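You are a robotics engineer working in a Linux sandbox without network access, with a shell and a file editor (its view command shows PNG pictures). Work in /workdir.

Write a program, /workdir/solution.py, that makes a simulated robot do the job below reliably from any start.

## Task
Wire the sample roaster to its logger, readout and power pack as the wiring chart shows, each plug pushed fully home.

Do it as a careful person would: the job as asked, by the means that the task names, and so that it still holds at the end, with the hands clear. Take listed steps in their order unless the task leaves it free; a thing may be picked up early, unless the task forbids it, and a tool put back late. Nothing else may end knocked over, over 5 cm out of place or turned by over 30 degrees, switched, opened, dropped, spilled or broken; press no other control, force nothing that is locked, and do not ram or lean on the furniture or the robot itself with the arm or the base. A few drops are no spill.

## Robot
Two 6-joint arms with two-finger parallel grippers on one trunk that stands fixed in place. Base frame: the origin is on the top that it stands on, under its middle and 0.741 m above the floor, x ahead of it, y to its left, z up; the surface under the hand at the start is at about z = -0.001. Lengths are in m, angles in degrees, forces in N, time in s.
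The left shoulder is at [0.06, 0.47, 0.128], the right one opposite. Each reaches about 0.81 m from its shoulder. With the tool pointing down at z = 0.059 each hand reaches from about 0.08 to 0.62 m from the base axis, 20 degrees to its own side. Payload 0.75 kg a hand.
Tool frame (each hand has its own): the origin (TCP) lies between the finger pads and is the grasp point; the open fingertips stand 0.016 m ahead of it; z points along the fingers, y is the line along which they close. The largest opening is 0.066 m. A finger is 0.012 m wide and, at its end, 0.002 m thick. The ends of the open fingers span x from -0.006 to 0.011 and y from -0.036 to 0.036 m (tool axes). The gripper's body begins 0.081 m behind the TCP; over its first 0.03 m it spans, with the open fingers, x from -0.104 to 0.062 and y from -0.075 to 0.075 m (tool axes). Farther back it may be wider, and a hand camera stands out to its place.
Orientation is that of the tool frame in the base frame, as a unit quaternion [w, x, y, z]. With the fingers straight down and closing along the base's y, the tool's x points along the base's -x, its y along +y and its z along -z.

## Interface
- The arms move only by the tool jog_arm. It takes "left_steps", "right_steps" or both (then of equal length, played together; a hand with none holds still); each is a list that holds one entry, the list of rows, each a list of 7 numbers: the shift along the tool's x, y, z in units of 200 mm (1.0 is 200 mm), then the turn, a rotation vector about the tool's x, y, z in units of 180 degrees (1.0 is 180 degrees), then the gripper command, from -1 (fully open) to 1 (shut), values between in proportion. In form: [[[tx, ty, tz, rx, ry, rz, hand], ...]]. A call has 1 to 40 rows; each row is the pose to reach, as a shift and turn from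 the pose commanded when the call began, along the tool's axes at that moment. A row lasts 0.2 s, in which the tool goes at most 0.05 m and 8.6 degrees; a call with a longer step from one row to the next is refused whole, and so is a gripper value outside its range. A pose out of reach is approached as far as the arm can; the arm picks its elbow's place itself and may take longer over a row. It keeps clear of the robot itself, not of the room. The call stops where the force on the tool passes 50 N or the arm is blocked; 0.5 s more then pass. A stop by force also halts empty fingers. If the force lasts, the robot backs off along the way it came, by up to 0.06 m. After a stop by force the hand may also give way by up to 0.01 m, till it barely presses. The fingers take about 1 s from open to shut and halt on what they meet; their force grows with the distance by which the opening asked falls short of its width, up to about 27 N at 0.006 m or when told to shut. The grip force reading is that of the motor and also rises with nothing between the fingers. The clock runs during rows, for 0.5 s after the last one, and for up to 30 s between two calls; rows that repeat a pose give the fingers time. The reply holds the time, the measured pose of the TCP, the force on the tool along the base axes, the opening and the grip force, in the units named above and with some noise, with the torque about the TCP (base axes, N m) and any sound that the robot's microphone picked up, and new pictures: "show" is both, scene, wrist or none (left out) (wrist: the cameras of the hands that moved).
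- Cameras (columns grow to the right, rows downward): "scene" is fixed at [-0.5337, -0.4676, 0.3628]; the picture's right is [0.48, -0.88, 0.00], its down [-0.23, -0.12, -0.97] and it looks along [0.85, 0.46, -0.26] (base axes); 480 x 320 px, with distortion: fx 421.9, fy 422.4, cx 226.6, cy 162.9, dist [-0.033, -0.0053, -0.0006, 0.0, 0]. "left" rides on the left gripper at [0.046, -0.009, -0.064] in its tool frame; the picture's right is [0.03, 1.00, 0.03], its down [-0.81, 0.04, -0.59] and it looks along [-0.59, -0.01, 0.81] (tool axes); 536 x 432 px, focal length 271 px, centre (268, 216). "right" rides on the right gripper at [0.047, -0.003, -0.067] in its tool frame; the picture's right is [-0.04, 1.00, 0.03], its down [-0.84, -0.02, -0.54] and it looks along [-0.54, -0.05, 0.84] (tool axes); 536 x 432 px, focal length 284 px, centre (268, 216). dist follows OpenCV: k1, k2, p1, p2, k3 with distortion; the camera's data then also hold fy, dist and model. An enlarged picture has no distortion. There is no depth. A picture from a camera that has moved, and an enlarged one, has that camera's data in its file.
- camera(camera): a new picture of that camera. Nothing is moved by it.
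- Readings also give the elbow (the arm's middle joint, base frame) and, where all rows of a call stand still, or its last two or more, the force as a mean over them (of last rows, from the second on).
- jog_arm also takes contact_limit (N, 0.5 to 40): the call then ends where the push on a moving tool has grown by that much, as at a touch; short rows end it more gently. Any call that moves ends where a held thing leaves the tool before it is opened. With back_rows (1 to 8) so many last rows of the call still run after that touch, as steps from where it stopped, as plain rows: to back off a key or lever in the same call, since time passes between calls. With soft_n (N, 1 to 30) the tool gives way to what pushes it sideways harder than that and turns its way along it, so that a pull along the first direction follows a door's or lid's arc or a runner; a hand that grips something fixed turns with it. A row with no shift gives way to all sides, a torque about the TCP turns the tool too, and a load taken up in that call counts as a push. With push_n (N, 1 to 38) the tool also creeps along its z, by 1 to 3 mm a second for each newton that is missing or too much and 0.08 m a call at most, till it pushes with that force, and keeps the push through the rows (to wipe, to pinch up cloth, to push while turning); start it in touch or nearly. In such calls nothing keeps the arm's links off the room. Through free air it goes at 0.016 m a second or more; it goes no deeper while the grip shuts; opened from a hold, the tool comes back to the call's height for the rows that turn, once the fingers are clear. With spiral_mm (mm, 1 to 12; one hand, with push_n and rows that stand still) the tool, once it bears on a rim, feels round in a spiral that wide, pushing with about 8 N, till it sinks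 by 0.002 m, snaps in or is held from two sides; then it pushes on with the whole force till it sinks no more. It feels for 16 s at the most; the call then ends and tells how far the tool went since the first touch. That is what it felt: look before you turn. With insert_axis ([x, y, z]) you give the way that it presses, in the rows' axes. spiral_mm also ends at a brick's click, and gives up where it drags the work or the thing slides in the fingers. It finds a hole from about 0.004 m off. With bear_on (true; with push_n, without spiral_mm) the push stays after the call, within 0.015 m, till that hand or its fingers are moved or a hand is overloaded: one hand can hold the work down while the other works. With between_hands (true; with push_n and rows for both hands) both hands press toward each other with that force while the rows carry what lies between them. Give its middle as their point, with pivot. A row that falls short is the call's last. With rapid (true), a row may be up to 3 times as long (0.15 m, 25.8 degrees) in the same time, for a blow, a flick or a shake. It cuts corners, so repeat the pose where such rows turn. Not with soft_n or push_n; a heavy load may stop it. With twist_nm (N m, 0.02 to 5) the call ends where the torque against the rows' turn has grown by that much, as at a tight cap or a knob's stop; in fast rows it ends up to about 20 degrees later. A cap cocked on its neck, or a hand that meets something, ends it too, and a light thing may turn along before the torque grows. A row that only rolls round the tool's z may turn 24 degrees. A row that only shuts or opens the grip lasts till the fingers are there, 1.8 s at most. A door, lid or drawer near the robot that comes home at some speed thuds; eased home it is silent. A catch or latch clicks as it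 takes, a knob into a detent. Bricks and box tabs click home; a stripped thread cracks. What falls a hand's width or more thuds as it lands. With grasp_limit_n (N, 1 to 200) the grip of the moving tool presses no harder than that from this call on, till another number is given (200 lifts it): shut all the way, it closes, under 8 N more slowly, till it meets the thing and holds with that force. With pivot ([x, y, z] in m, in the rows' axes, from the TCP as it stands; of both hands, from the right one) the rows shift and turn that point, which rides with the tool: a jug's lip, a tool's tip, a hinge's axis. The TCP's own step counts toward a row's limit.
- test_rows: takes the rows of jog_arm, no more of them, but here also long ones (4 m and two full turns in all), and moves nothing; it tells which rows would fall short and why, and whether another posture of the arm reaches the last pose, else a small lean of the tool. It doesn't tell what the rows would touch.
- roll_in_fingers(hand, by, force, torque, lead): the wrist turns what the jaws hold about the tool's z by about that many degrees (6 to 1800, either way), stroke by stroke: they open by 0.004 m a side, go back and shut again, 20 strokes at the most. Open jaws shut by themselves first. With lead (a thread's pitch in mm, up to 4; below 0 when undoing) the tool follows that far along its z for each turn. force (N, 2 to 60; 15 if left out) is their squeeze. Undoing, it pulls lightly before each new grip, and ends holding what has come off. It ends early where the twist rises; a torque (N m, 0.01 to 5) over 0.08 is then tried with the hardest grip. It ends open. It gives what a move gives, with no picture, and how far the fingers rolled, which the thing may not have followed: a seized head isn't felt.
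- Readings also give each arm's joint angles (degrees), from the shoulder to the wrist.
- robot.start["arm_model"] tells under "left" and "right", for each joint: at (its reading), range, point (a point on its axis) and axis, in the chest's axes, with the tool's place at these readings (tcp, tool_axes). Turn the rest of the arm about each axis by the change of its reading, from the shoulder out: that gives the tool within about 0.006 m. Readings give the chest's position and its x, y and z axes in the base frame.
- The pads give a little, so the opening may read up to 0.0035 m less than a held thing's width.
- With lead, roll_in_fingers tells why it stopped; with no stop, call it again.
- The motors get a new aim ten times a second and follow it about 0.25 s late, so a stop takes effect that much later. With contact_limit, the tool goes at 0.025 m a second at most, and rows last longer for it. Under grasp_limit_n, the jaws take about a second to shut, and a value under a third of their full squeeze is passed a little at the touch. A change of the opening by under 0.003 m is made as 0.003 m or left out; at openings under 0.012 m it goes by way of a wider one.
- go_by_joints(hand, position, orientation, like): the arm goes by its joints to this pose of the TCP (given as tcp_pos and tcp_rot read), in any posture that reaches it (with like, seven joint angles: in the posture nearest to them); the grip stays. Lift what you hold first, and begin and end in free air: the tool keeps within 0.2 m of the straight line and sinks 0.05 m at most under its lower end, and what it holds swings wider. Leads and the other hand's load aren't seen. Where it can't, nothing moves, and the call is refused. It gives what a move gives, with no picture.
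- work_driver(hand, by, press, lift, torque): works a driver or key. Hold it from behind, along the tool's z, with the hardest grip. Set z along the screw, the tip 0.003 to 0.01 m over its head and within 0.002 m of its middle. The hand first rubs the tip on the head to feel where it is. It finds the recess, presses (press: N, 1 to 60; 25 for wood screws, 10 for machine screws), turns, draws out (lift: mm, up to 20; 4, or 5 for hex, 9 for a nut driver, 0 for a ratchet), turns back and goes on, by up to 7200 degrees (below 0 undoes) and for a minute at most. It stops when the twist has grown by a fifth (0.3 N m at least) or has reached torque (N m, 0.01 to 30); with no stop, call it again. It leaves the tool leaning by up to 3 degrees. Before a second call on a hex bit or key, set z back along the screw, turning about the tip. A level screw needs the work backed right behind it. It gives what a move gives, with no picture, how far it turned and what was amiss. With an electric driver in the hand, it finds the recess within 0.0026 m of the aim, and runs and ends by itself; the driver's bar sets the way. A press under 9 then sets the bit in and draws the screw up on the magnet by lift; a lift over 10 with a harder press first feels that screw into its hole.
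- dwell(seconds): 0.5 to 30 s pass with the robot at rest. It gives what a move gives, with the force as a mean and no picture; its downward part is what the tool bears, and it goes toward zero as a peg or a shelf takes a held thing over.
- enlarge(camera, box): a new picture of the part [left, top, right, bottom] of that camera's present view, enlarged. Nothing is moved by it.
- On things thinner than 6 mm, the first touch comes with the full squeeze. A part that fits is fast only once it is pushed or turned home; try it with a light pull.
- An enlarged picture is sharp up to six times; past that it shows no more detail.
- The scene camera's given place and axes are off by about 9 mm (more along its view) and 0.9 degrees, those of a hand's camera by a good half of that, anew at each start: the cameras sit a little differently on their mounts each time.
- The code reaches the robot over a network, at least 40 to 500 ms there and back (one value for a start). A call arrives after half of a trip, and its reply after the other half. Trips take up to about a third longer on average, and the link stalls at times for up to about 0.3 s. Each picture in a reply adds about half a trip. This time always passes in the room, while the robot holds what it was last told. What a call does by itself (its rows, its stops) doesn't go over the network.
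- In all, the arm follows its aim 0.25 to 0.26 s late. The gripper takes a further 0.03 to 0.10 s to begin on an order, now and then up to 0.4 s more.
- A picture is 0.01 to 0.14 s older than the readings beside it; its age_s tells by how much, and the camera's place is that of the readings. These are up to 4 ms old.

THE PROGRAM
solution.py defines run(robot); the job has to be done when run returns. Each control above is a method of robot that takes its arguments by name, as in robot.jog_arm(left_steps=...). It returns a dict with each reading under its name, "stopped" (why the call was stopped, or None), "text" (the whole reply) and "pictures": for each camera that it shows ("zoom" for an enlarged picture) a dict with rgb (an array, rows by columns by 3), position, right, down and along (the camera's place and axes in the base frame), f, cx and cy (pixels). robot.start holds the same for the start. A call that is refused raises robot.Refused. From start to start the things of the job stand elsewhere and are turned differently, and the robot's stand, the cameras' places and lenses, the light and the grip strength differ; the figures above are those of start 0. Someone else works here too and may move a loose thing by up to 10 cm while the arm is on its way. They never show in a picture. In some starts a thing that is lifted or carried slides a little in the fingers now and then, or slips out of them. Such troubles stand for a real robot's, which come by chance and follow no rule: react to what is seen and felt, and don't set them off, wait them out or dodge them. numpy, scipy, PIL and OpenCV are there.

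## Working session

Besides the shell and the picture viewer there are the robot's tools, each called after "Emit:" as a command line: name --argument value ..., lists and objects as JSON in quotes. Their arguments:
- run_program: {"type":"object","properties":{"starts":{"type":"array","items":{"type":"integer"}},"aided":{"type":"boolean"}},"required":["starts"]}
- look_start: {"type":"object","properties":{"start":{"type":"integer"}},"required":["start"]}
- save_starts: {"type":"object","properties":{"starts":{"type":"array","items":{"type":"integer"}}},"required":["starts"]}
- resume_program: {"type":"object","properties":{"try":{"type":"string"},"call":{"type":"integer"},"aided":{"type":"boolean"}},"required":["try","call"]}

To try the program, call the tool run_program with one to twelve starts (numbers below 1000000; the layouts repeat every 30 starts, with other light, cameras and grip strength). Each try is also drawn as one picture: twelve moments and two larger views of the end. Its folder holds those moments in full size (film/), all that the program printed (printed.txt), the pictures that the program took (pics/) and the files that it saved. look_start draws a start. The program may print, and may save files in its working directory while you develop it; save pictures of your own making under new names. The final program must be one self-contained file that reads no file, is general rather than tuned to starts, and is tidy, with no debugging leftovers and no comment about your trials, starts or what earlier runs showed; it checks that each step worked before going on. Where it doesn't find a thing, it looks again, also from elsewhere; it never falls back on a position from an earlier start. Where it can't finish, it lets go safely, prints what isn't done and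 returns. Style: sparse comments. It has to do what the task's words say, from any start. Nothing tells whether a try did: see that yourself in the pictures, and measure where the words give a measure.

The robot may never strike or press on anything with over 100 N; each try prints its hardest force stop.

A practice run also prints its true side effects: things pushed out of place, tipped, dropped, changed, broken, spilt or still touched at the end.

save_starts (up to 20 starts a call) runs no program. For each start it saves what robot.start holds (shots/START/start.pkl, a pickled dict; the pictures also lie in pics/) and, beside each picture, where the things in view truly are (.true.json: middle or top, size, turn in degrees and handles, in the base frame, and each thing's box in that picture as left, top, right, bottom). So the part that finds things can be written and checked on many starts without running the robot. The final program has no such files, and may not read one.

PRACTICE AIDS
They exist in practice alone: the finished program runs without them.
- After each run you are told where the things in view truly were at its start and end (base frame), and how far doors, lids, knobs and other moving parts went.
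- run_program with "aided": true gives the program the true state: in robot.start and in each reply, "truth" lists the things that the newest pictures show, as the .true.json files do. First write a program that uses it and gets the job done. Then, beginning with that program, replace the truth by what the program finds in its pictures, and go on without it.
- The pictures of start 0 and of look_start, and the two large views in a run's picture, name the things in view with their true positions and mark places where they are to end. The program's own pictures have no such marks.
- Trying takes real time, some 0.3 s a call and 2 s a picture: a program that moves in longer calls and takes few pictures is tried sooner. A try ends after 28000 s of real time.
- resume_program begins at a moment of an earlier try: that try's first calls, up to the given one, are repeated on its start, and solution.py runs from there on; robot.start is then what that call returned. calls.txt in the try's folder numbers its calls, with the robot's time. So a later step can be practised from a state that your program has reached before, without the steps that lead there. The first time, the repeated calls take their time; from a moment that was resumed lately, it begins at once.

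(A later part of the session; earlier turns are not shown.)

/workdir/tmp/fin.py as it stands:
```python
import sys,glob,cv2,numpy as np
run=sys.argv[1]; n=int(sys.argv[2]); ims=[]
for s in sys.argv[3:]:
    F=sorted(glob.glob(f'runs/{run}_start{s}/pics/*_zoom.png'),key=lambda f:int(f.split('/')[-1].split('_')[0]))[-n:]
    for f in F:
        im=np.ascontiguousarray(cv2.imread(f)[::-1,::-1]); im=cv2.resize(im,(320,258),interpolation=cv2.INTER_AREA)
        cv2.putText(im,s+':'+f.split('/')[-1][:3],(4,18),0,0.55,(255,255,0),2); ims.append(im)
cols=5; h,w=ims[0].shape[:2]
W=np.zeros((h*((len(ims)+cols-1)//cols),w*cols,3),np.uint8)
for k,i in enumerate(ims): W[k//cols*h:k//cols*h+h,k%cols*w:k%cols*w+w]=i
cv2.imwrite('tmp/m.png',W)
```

View /workdir/tmp/m1.png

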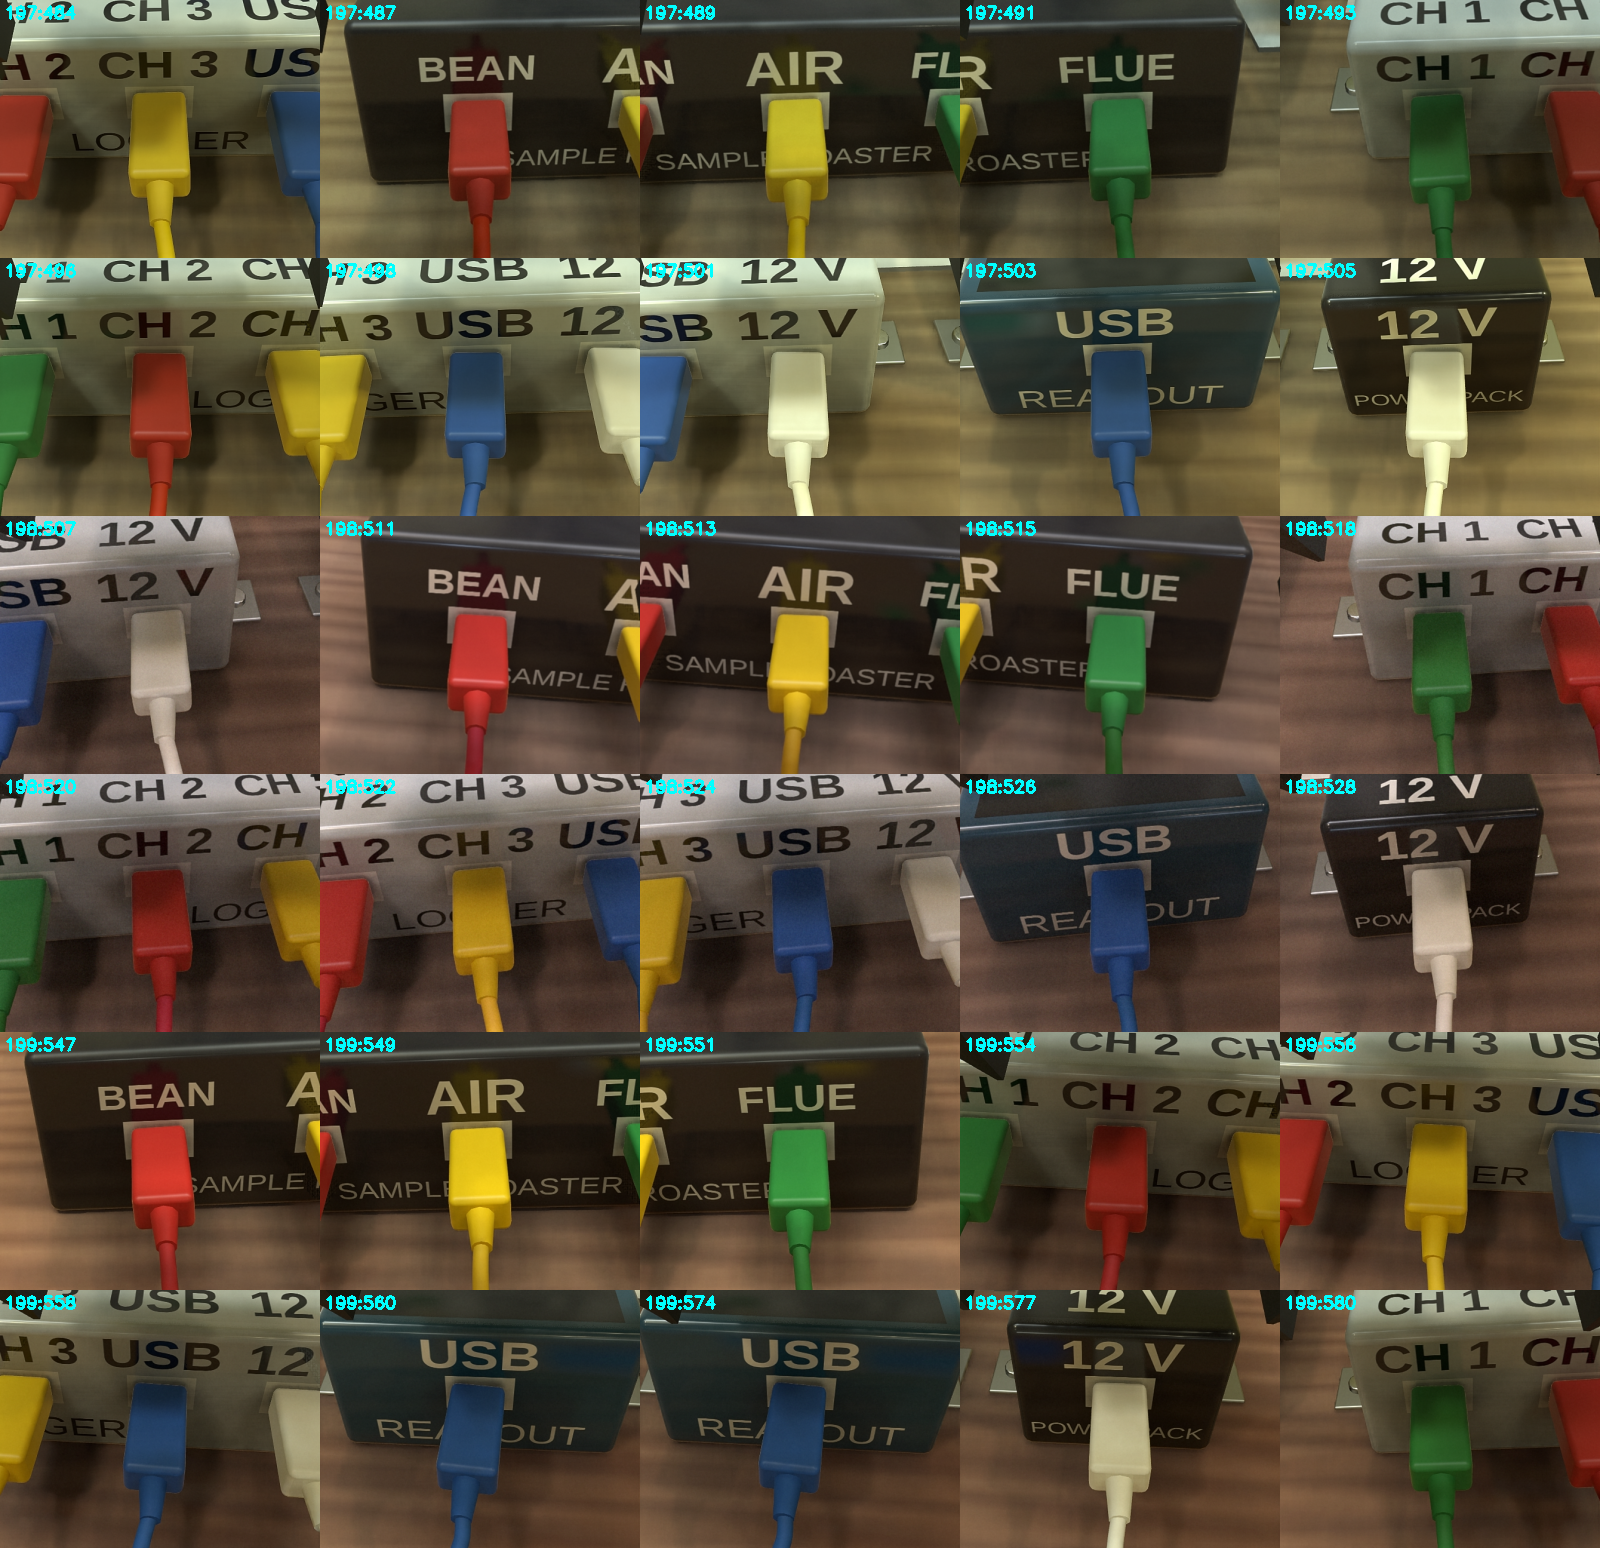

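View /workdir/tmp/m2.png

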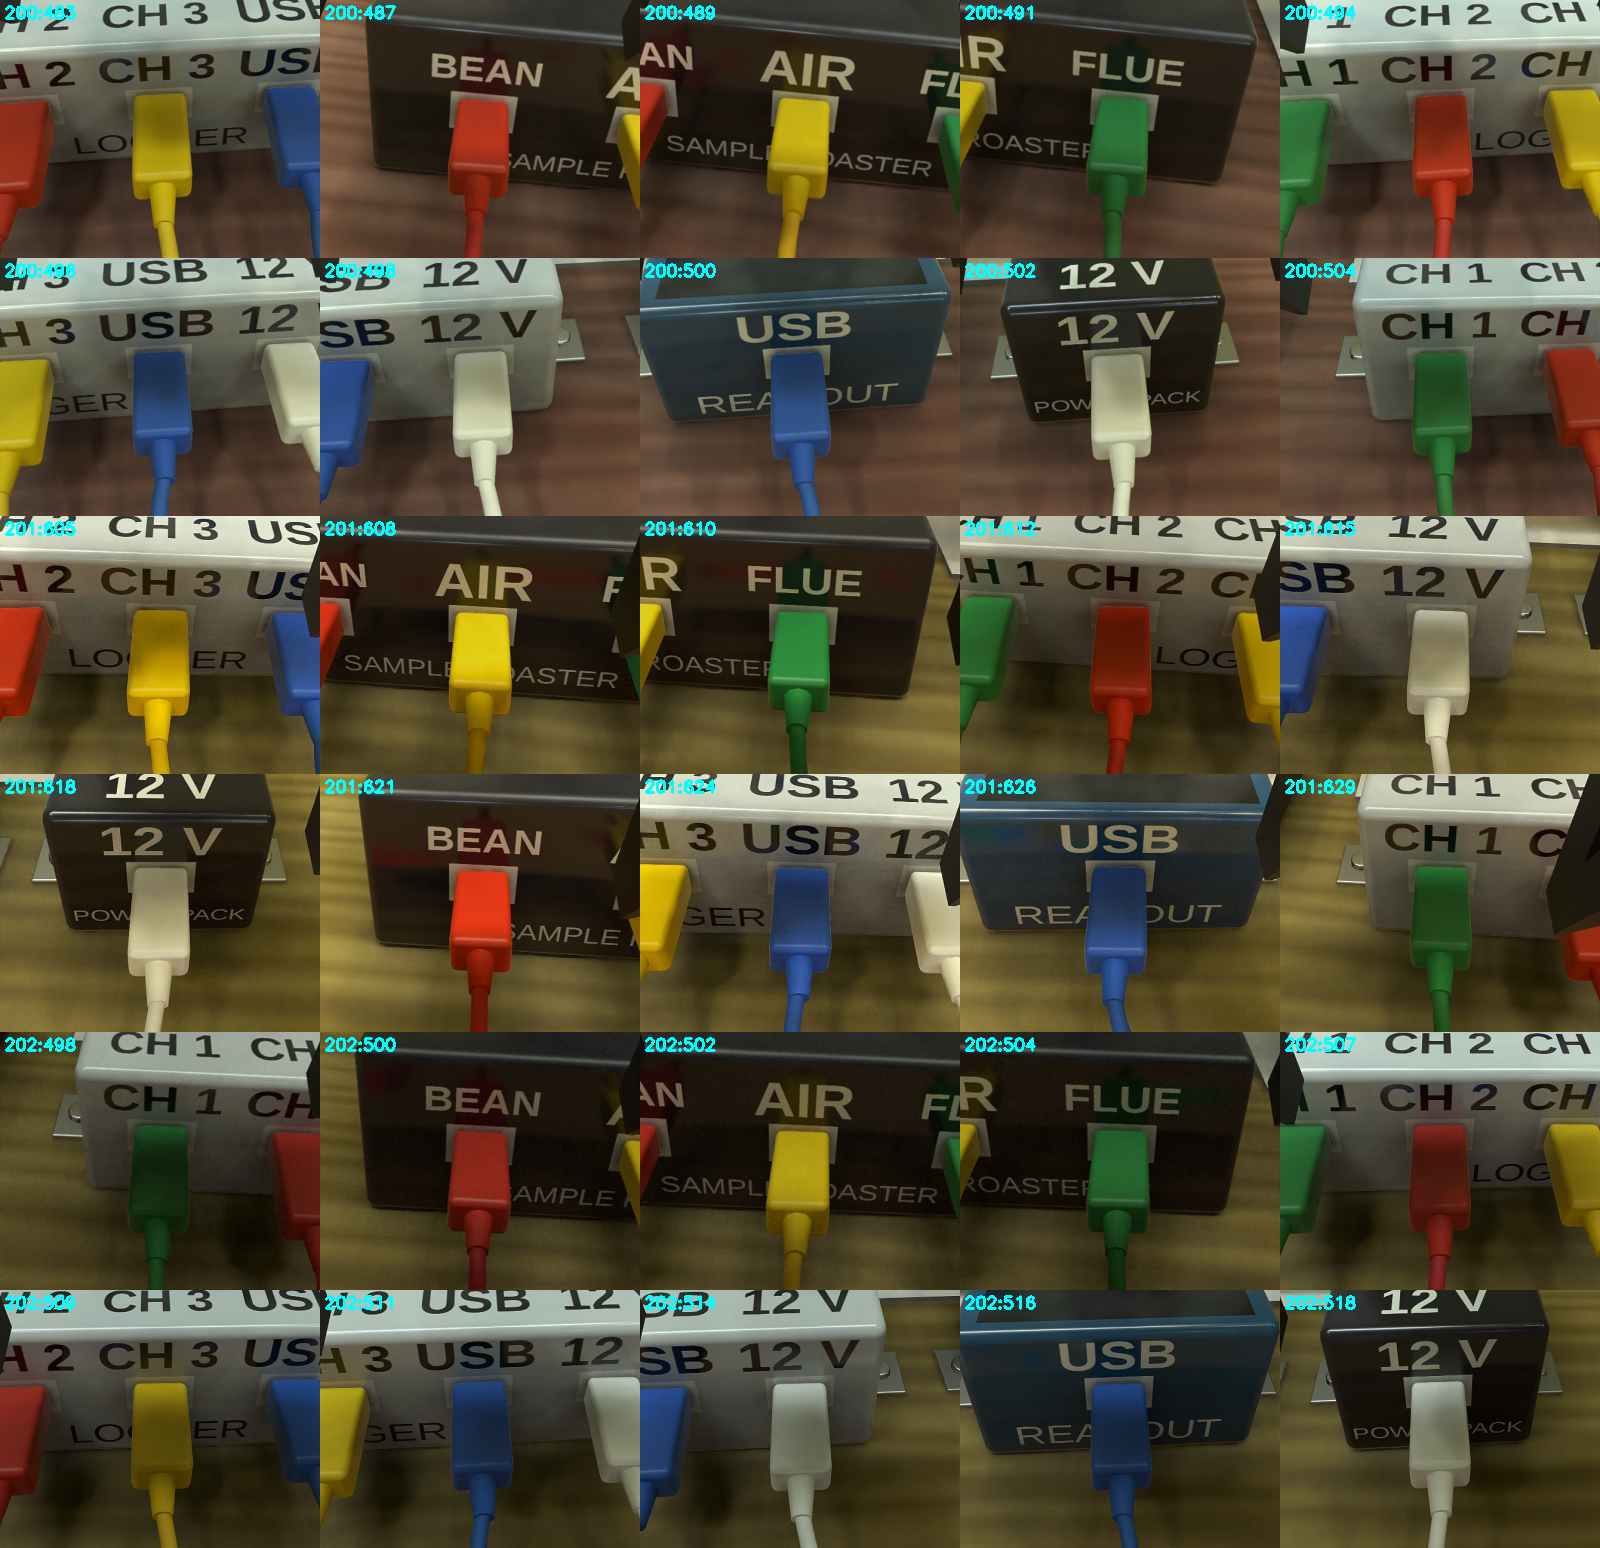

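View /workdir/tmp/m3.png

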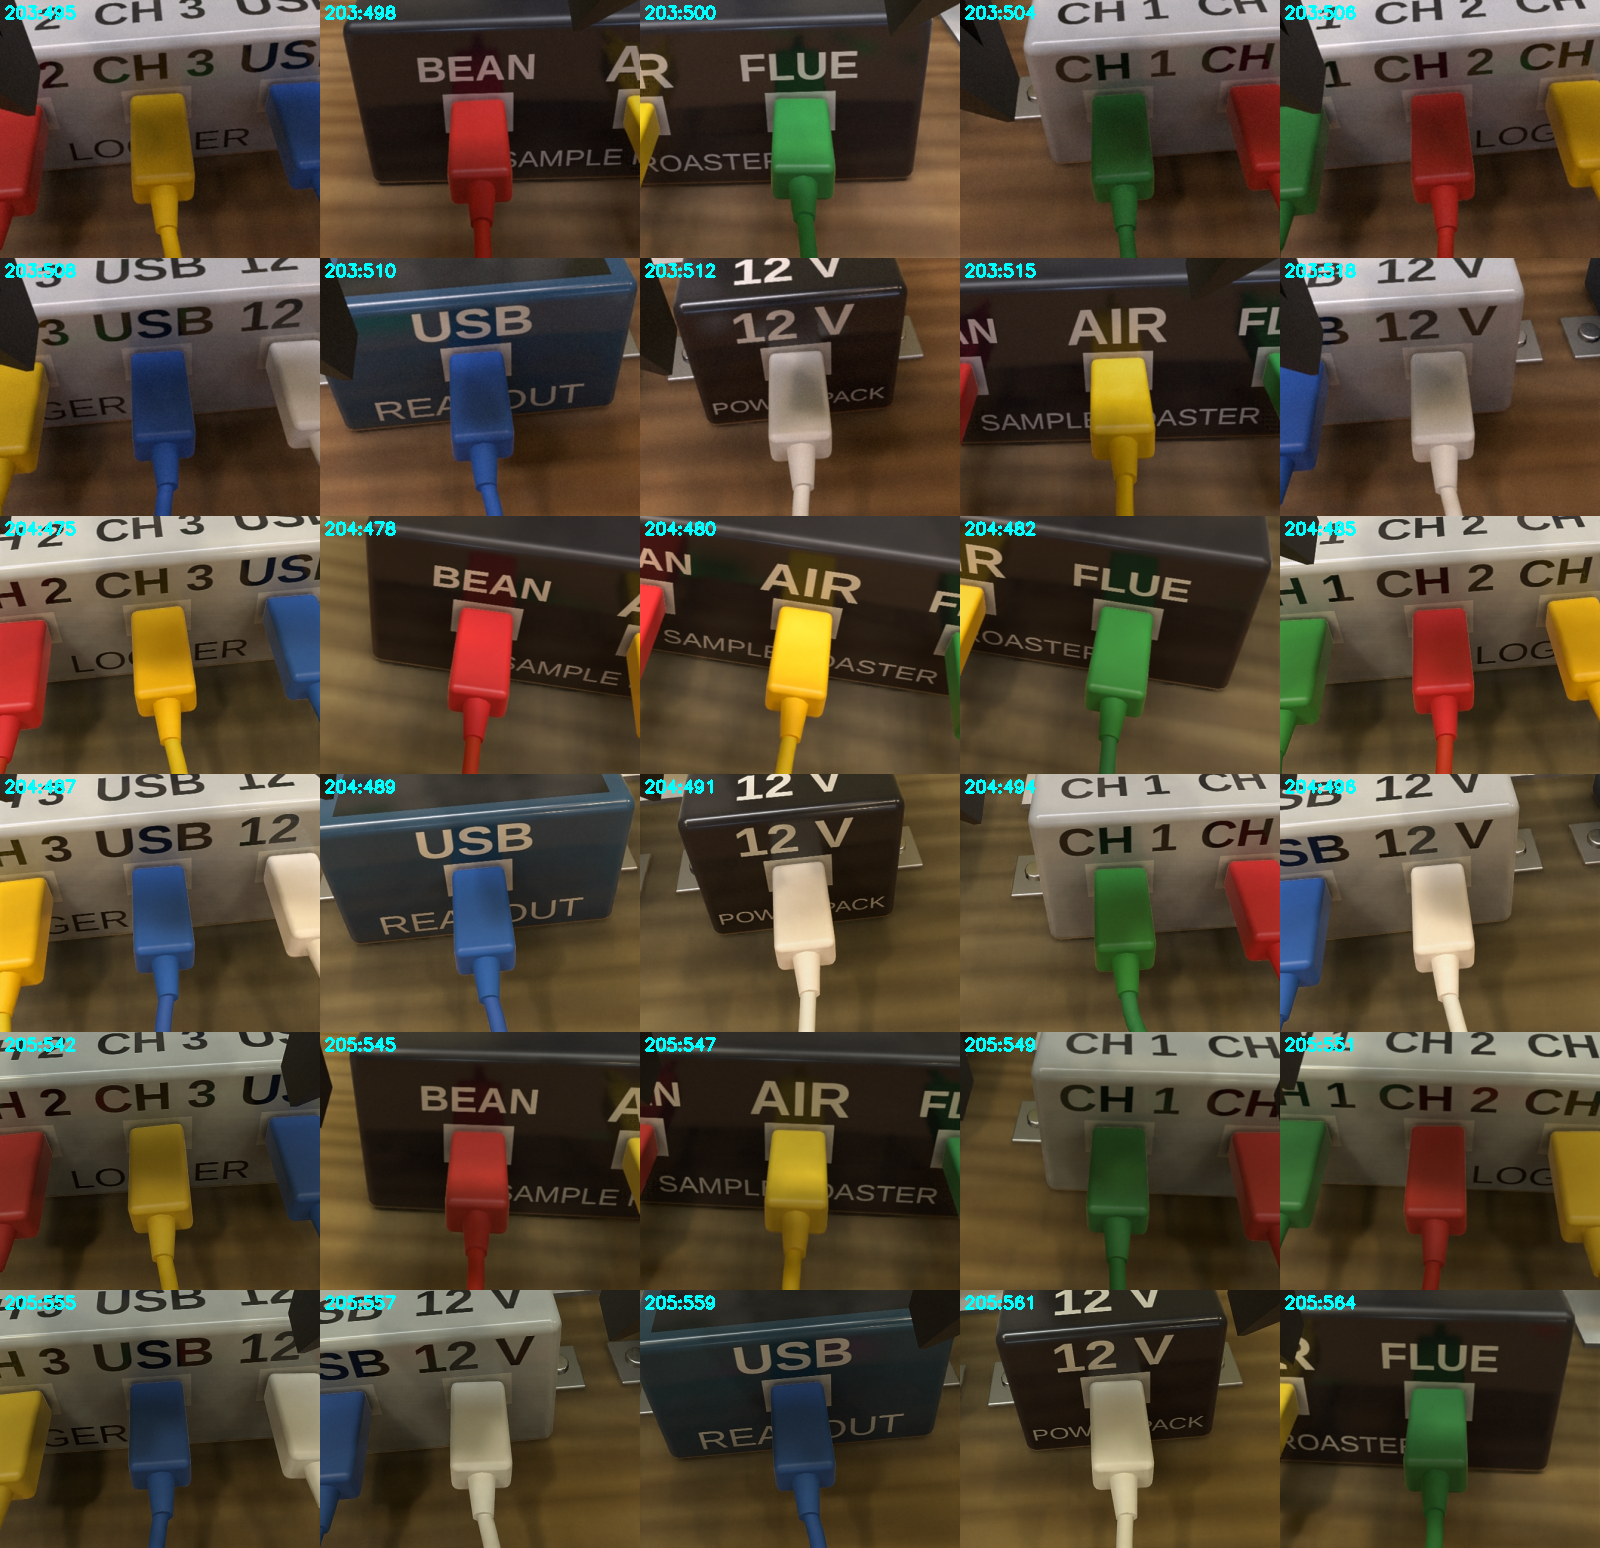

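View /workdir/tmp/m4.png

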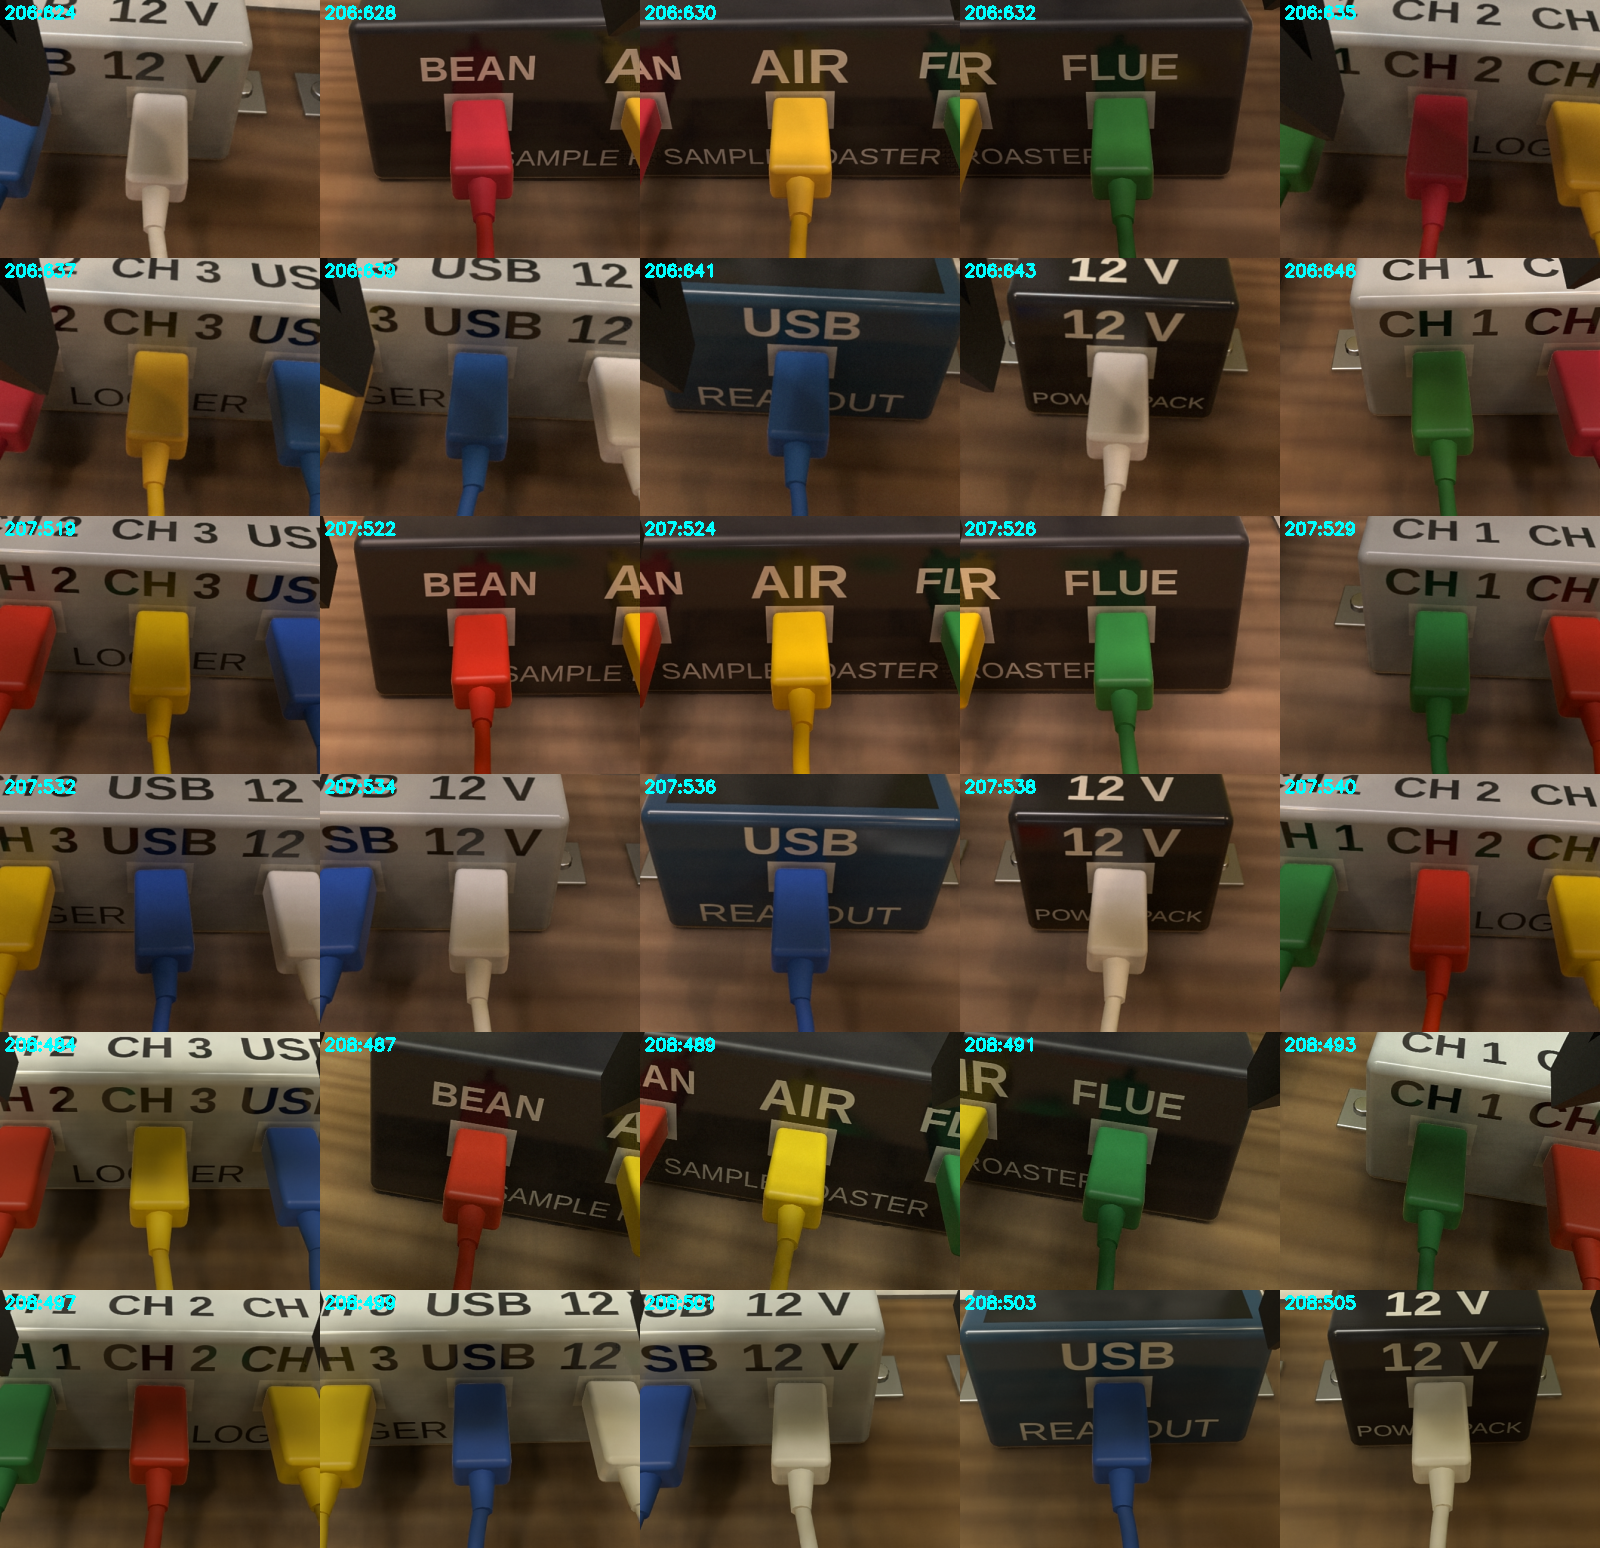

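```bash
cd /workdir; cat > tmp/depth.py <<'E'
import numpy as np
# logger CH1 CH2 CH3 | logger USB, 12V, readout, pack (true end positions, mm)
D={197:[(396,16),(390,-25),(384,-67),(376,-108),(371,-150),(353,-275),(336,-403)],
198:[None,(408,-65),(398,-105),None,(376,-185),(344,-308),(312,-434)],
199:[(416,15),(411,-27),(406,-69),(399,-112),(395,-155),(381,-277),(368,-408)],
200:[(466,-5),(466,-46),(466,-87),(463,-128),(463,-170),(462,-297),(461,-427)],
201:[(444,43),(448,1),(454,-42),(456,-84),(461,-126),(475,-250),(490,-379)],
202:[(434,30),(431,-12),(428,-55),(423,-97),(420,-139),(411,-264),(403,-394)],
203:[(425,-70),None,None,(420,-199),(419,-242),(417,-366),(414,-495)],
204:[(477,-70),(481,-113),(485,-155),(486,-197),(491,-239),(502,-364),(514,-493)],
205:[(437,45),(435,2),(432,-40),(427,-83),(424,-126),(417,-250),(409,-380)],
206:[(404,39),(399,-3),(396,-46),(389,-88),(385,-130),(373,-255),(360,-384)],
207:[(400,-21),(389,-61),(379,-102),(366,-142),(357,-181),(325,-304),(293,-430)],
208:[None,None,(439,-73),(432,-113),(428,-154),(414,-281),(401,-410)]}
for s,P in D.items():
    k=[i for i,p in enumerate(P) if p]; X=np.array([P[i] for i in k],float); X[np.array(k)<3,0]-=2.05
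    c=np.polyfit(X[:,1],X[:,0],1); print(s,np.round((X[:,0]-np.polyval(c,X[:,1]))/np.hypot(1,c[0]),1))
E
python3 tmp/depth.py
```

```text
197 [ 0.4  0.  -0.2 -0.5  0.3 -0.4  0.3]
198 [-0.2 -0.   0.4 -0.2 -0. ]
199 [ 0.6  0.2 -0.3 -0.6  0.1 -0.6  0.6]
200 [-0.2  0.1  0.4 -0.3  0.1  0.  -0. ]
201 [ 0.2 -0.5  0.5 -0.2  0.  -0.2  0.1]
202 [ 0.2  0.1  0.  -0.  -0.1 -0.5  0.4]
203 [ 0.2 -0.1 -0.3  0.3 -0.1]
204 [ 0.   0.   0.2 -0.7  0.5 -0.1  0. ]
205 [-0.1  0.5  0.1 -0.2 -0.5  0.1  0.1]
206 [ 0.2 -0.6  0.6 -0.2 -0.1  0.2 -0.1]
207 [ 0.4 -0.3  0.1 -0.6  0.4 -0.1  0.1]
208 [ 0.4 -0.3  0.1 -0.4  0.3]
```

Emit:
run_program --starts '[209,210,211,212,213,214]'

```text
start 209: the program ran to its end; ended at 895 s after 479 calls; force stops 0; side effects: none; picture: runs/028_start209/film.png
truly, at the start (base frame, m): red lead middle [0.312, 0.005, 0.002]; red plug middle [0.354, 0.235, 0.006], turned -10.0 degrees; red plug middle [0.27, -0.226, 0.006], turned 170.0 degrees; yellow lead middle [0.283, -0.075, 0.004]; yellow plug middle [0.27, 0.116, 0.007], turned 4.0 degrees; yellow plug middle [0.21, -0.288, 0.006], turned 146.0 degrees; green lead middle [0.389, 0.043, 0.002]; green plug middle [0.43, 0.227, 0.006], turned -11.0 degrees; green plug middle [0.338, -0.13, 0.006], turned 159.0 degrees; blue lead middle [0.327, -0.147, 0.002]; blue plug middle [0.347, 0.023, 0.006], turned -13.0 degrees; blue plug middle [0.333, -0.318, 0.006], turned -175.0 degrees; white lead middle [0.242, -0.038, 0.002]; white plug middle [0.232, 0.157, 0.006], turned 22.0 degrees; white plug middle [0.198, -0.23, 0.006], turned 155.0 degrees; wiring chart middle [0.568, -0.141, 0.157], turned -99.0 degrees
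truly, at the end (base frame, m): red lead middle [0.315, 0.135, 0.013]; red plug middle [0.437, 0.255, 0.033], turned -96.0 degrees; red plug middle [0.406, -0.008, 0.033], turned -97.0 degrees; yellow lead middle [0.322, 0.089, 0.017]; yellow plug middle [0.431, 0.202, 0.033], turned -96.0 degrees; yellow plug middle [0.401, -0.051, 0.033], turned -97.0 degrees; green lead middle [0.323, 0.104, 0.015]; green plug middle [0.425, 0.149, 0.033], turned -96.0 degrees; green plug middle [0.411, 0.034, 0.033], turned -96.0 degrees; blue lead middle [0.301, -0.167, 0.016]; blue plug middle [0.394, -0.093, 0.033], turned -96.0 degrees; blue plug middle [0.376, -0.259, 0.033], turned -96.0 degrees; white lead middle [0.289, -0.254, 0.017]; white plug middle [0.39, -0.136, 0.033], turned -97.0 degrees; white plug middle [0.362, -0.389, 0.033], turned -97.0 degrees; tube cap middle [0.255, 0.4, 0.007], turned -131.0 degrees

start 210: the program ran to its end; ended at 1103 s after 558 calls; force stops 0; side effects: none; picture: runs/028_start210/film.png
truly, at the start (base frame, m): red lead middle [0.219, -0.025, 0.001]; red plug middle [0.308, 0.186, 0.005], turned -9.0 degrees; red plug middle [0.159, -0.241, 0.005], turned 179.0 degrees; yellow lead middle [0.156, -0.105, 0.003]; yellow plug middle [0.136, 0.114, 0.005], turned 24.0 degrees; yellow plug middle [0.128, -0.333, 0.005], turned 171.0 degrees; green lead middle [0.281, -0.069, 0.003]; green plug middle [0.375, 0.088, 0.005], turned -53.0 degrees; green plug middle [0.305, -0.235, 0.005], turned -140.0 degrees; blue lead middle [0.245, -0.198, 0.001]; blue plug middle [0.254, -0.044, 0.005], turned -16.0 degrees; blue plug middle [0.201, -0.358, 0.005], turned 149.0 degrees; white lead middle [0.148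, -0.126, 0.003]; white plug middle [0.226, 0.054, 0.005], turned -41.0 degrees; white plug middle [0.087, -0.316, 0.005], turned 147.0 degrees; wiring chart middle [0.513, -0.207, 0.165], turned -105.0 degrees
truly, at the end (base frame, m): red lead middle [0.303, 0.111, 0.013]; red plug middle [0.441, 0.218, 0.031], turned -105.0 degrees; red plug middle [0.37, -0.037, 0.031], turned -105.0 degrees; yellow lead middle [0.307, 0.053, 0.018]; yellow plug middle [0.428, 0.168, 0.031], turned -105.0 degrees; yellow plug middle [0.359, -0.078, 0.031], turned -105.0 degrees; green lead middle [0.3, 0.079, 0.014]; green plug middle [0.414, 0.117, 0.031], turned -105.0 degrees; green plug middle [0.38, 0.003, 0.031], turned -105.0 degrees; blue lead middle [0.265, -0.151, 0.024]; blue plug middle [0.345, -0.116, 0.031], turned -109.0 degrees; blue plug middle [0.302, -0.279, 0.031], turned -108.0 degrees; white lead middle [0.219, -0.257, 0.012]; white plug middle [0.335, -0.158, 0.031], turned -106.0 degrees; white plug middle [0.269, -0.405, 0.031], turned -107.0 degrees; wiring chart middle [0.513, -0.207, 0.165], turned -105.0 degrees

start 211: the program ran to its end; ended at 849 s after 475 calls; force stops 0; side effects: none; picture: runs/028_start211/film.png
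truly, at the start (base frame, m): red lead middle [0.314, 0.047, 0.002]; red plug middle [0.314, 0.279, 0.004], turned 16.0 degrees; red plug middle [0.316, -0.186, 0.005], turned -175.0 degrees; yellow lead middle [0.289, -0.048, -0.001]; yellow plug middle [0.224, 0.177, 0.003], turned 16.0 degrees; yellow plug middle [0.353, -0.274, 0.003], turned -164.0 degrees; green lead middle [0.316, 0.105, -0.001]; green plug middle [0.375, 0.271, 0.003], turned -47.0 degrees; green plug middle [0.351, -0.079, 0.003], turned -161.0 degrees; blue lead middle [0.454, -0.117, -0.001]; blue plug middle [0.456, 0.055, 0.003], turned -6.0 degrees; blue plug middle [0.441, -0.286, 0.003], turned 166.0 degrees; white lead middle [0.259, -0.112, -0.001]; white plug middle [0.218, 0.086, 0.003], turned -2.0 degrees; white plug middle [0.298, -0.311, 0.003], turned -169.0 degrees; tube cap middle [0.306, 0.457, 0.004], turned -125.0 degrees
truly, at the end (base frame, m): red lead middle [0.339, 0.212, 0.011]; red plug middle [0.436, 0.351, 0.03], turned -85.0 degrees; red plug middle [0.456, 0.086, 0.03], turned -86.0 degrees; yellow lead middle [0.34, 0.162, 0.013]; yellow plug middle [0.44, 0.297, 0.03], turned -85.0 degrees; yellow plug middle [0.459, 0.043, 0.031], turned -85.0 degrees; green lead middle [0.349, 0.166, 0.012]; green plug middle [0.445, 0.243, 0.03], turned -85.0 degrees; green plug middle [0.452, 0.128, 0.03], turned -85.0 degrees; blue lead middle [0.383, -0.092, 0.013]; blue plug middle [0.46, 0.0, 0.03], turned -85.0 degrees; blue plug middle [0.473, -0.167, 0.03], turned -85.0 degrees; white lead middle [0.389, -0.186, 0.015]; white plug middle [0.464, -0.043, 0.03], turned -85.0 degrees; white plug middle [0.484, -0.296, 0.03], turned -85.0 degrees; tube cap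 middle [0.306, 0.457, 0.004], turned -125.0 degrees

start 212: the program ran to its end; ended at 1158 s after 527 calls; force stops 0; side effects: none; picture: runs/028_start212/film.png
truly, at the start (base frame, m): red lead middle [0.297, 0.044, -0.001]; red plug middle [0.28, 0.276, 0.002], turned 15.0 degrees; red plug middle [0.255, -0.159, 0.003], turned 125.0 degrees; yellow lead middle [0.173, -0.04, -0.001]; yellow plug middle [0.16, 0.186, 0.002], turned 8.0 degrees; yellow plug middle [0.067, -0.217, 0.002], turned 103.0 degrees; green lead middle [0.345, 0.01, -0.001]; green plug middle [0.356, 0.204, 0.002], turned -3.0 degrees; green plug middle [0.351, -0.183, 0.002], turned -171.0 degrees; blue lead middle [0.322, -0.128, -0.001]; blue plug middle [0.316, 0.043, 0.003], turned -3.0 degrees; blue plug middle [0.364, -0.293, 0.003], turned -156.0 degrees; white lead middle [0.337, -0.037, 0.0]; white plug middle [0.334, 0.152, 0.002], turned -3.0 degrees; white plug middle [0.378, -0.218, 0.002], turned 163.0 degrees; wiring chart middle [0.582, -0.11, 0.16], turned -92.0 degrees
truly, at the end (base frame, m): red lead middle [0.301, 0.159, 0.011]; red plug middle [0.412, 0.289, 0.029], turned -92.0 degrees; red plug middle [0.402, 0.024, 0.029], turned -92.0 degrees; yellow lead middle [0.297, 0.119, 0.01]; yellow plug middle [0.41, 0.235, 0.029], turned -92.0 degrees; yellow plug middle [0.4, -0.019, 0.03], turned -92.0 degrees; green lead middle [0.304, 0.129, 0.012]; green plug middle [0.408, 0.182, 0.029], turned -92.0 degrees; green plug middle [0.403, 0.067, 0.029], turned -92.0 degrees; blue lead middle [0.311, -0.146, 0.011]; blue plug middle [0.397, -0.062, 0.029], turned -92.0 degrees; blue plug middle [0.392, -0.229, 0.029],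 turned -92.0 degrees; white lead middle [0.309, -0.231, 0.011]; white plug middle [0.396, -0.105, 0.029], turned -92.0 degrees; white plug middle [0.388, -0.359, 0.029], turned -92.0 degrees; tube cap middle [0.26, 0.382, 0.003], turned -57.0 degrees

start 213: the program ran to its end; ended at 831 s after 478 calls; force stops 2, the hardest at 56 N; side effects: none; picture: runs/028_start213/film.png
truly, at the start (base frame, m): red lead middle [0.307, 0.14, -0.006]; red plug middle [0.331, 0.368, -0.003], turned -17.0 degrees; red plug middle [0.323, -0.09, -0.003], turned 178.0 degrees; yellow lead middle [0.219, -0.141, -0.005]; yellow plug middle [0.244, 0.065, -0.002], turned 31.0 degrees; green lead middle [0.373, 0.04, -0.004]; green plug middle [0.4, 0.227, -0.003], turned -18.0 degrees; green plug middle [0.414, -0.134, -0.002], turned -145.0 degrees; blue lead middle [0.387, -0.125, -0.005]; blue plug middle [0.356, 0.042, -0.002], turned 11.0 degrees; blue plug middle [0.363, -0.283, -0.003], turned 137.0 degrees; white lead middle [0.28, -0.078, -0.006]; white plug middle [0.283, 0.123, -0.003], turned -1.0 degrees; white plug middle [0.278, -0.279, -0.003], turned 179.0 degrees; wiring chart middle [0.627, -0.09, 0.149], turned -93.0 degrees; tube cap middle [0.273, 0.399, -0.001], turned -146.0 degrees
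truly, at the end (base frame, m): red lead middle [0.352, 0.167, 0.005]; red plug middle [0.466, 0.293, 0.023], turned -93.0 degrees; red plug middle [0.45, 0.028, 0.023], turned -93.0 degrees; yellow lead middle [0.348, 0.128, 0.005]; yellow plug middle [0.464, 0.242, 0.023], turned -93.0 degrees; green lead middle [0.359, 0.129, 0.005]; green plug middle [0.462, 0.191, 0.023], turned -93.0 degrees; green plug middle [0.451, 0.069, 0.023], turned -92.0 degrees; blue lead middle [0.382, -0.165, 0.013]; blue plug middle [0.444, -0.053, 0.023], turned -91.0 degrees; blue plug middle [0.436, -0.222, 0.023], turned -94.0 degrees; white lead middle [0.353, -0.221, 0.004]; white plug middle [0.442, -0.094, 0.023], turned -93.0 degrees; white plug middle [0.431, -0.352, 0.022], turned -93.0 degrees; tube cap middle [0.273, 0.399, -0.001], turned -146.0 degrees; tube cap middle [0.222, 0.491, -0.001], turned -41.0 degrees

start 214: the program ran to its end; ended at 1262 s after 626 calls; force stops 1, the hardest at 53 N; side effects: none; picture: runs/028_start214/film.png
truly, at the start (base frame, m): red lead middle [0.322, 0.037, -0.002]; red plug middle [0.415, 0.246, 0.001], turned -14.0 degrees; red plug middle [0.212, -0.165, 0.001], turned 155.0 degrees; yellow lead middle [0.156, -0.027, -0.003]; yellow plug middle [0.285, 0.144, 0.001], turned -7.0 degrees; yellow plug middle [0.029, -0.184, 0.001], turned -165.0 degrees; green lead middle [0.316, -0.026, -0.002]; green plug middle [0.339, 0.166, 0.001], turned -8.0 degrees; green plug middle [0.284, -0.216, 0.001], turned 170.0 degrees; blue lead middle [0.222, -0.236, -0.001]; blue plug middle [0.25, -0.067, 0.006], turned -5.0 degrees; blue plug middle [0.176, -0.399, 0.001], turned 166.0 degrees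; white lead middle [0.235, -0.108, -0.002]; white plug middle [0.243, 0.085, 0.001], turned 18.0 degrees; white plug middle [0.162, -0.274, 0.001], turned 115.0 degrees; tube cap middle [0.362, 0.446, 0.002], turned -141.0 degrees
truly, at the end (base frame, m): red lead middle [0.296, 0.047, 0.008]; red plug middle [0.429, 0.166, 0.027], turned -102.0 degrees; red plug middle [0.37, -0.092, 0.027], turned -103.0 degrees; yellow lead middle [0.285, 0.007, 0.009]; yellow plug middle [0.418, 0.115, 0.027], turned -102.0 degrees; yellow plug middle [0.361, -0.133, 0.027], turned -102.0 degrees; green lead middle [0.292, 0.014, 0.009]; green plug middle [0.407, 0.064, 0.027], turned -102.0 degrees; green plug middle [0.379, -0.052, 0.027], turned -102.0 degrees; blue lead middle [0.251, -0.239, 0.011]; blue plug middle [0.35, -0.174, 0.027], turned -102.0 degrees; blue plug middle [0.315, -0.338, 0.027], turned -102.0 degrees; white lead middle [0.265, -0.337, 0.007]; white plug middle [0.341, -0.214, 0.027], turned -102.0 degrees; white plug middle [0.288, -0.465, 0.027], turned -102.0 degrees; tube cap middle [0.252, 0.488, 0.002], turned -98.0 degrees
```

```bash
cd /workdir; for d in runs/028_*; do cat $d/printed.txt; done; python3 tmp/fin.py 028 10 209 211 212; cp tmp/m.png tmp/m1.png; python3 tmp/fin.py 028 10 210 213 214; cp tmp/m.png tmp/m2.png
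```

```text
(no output)
```

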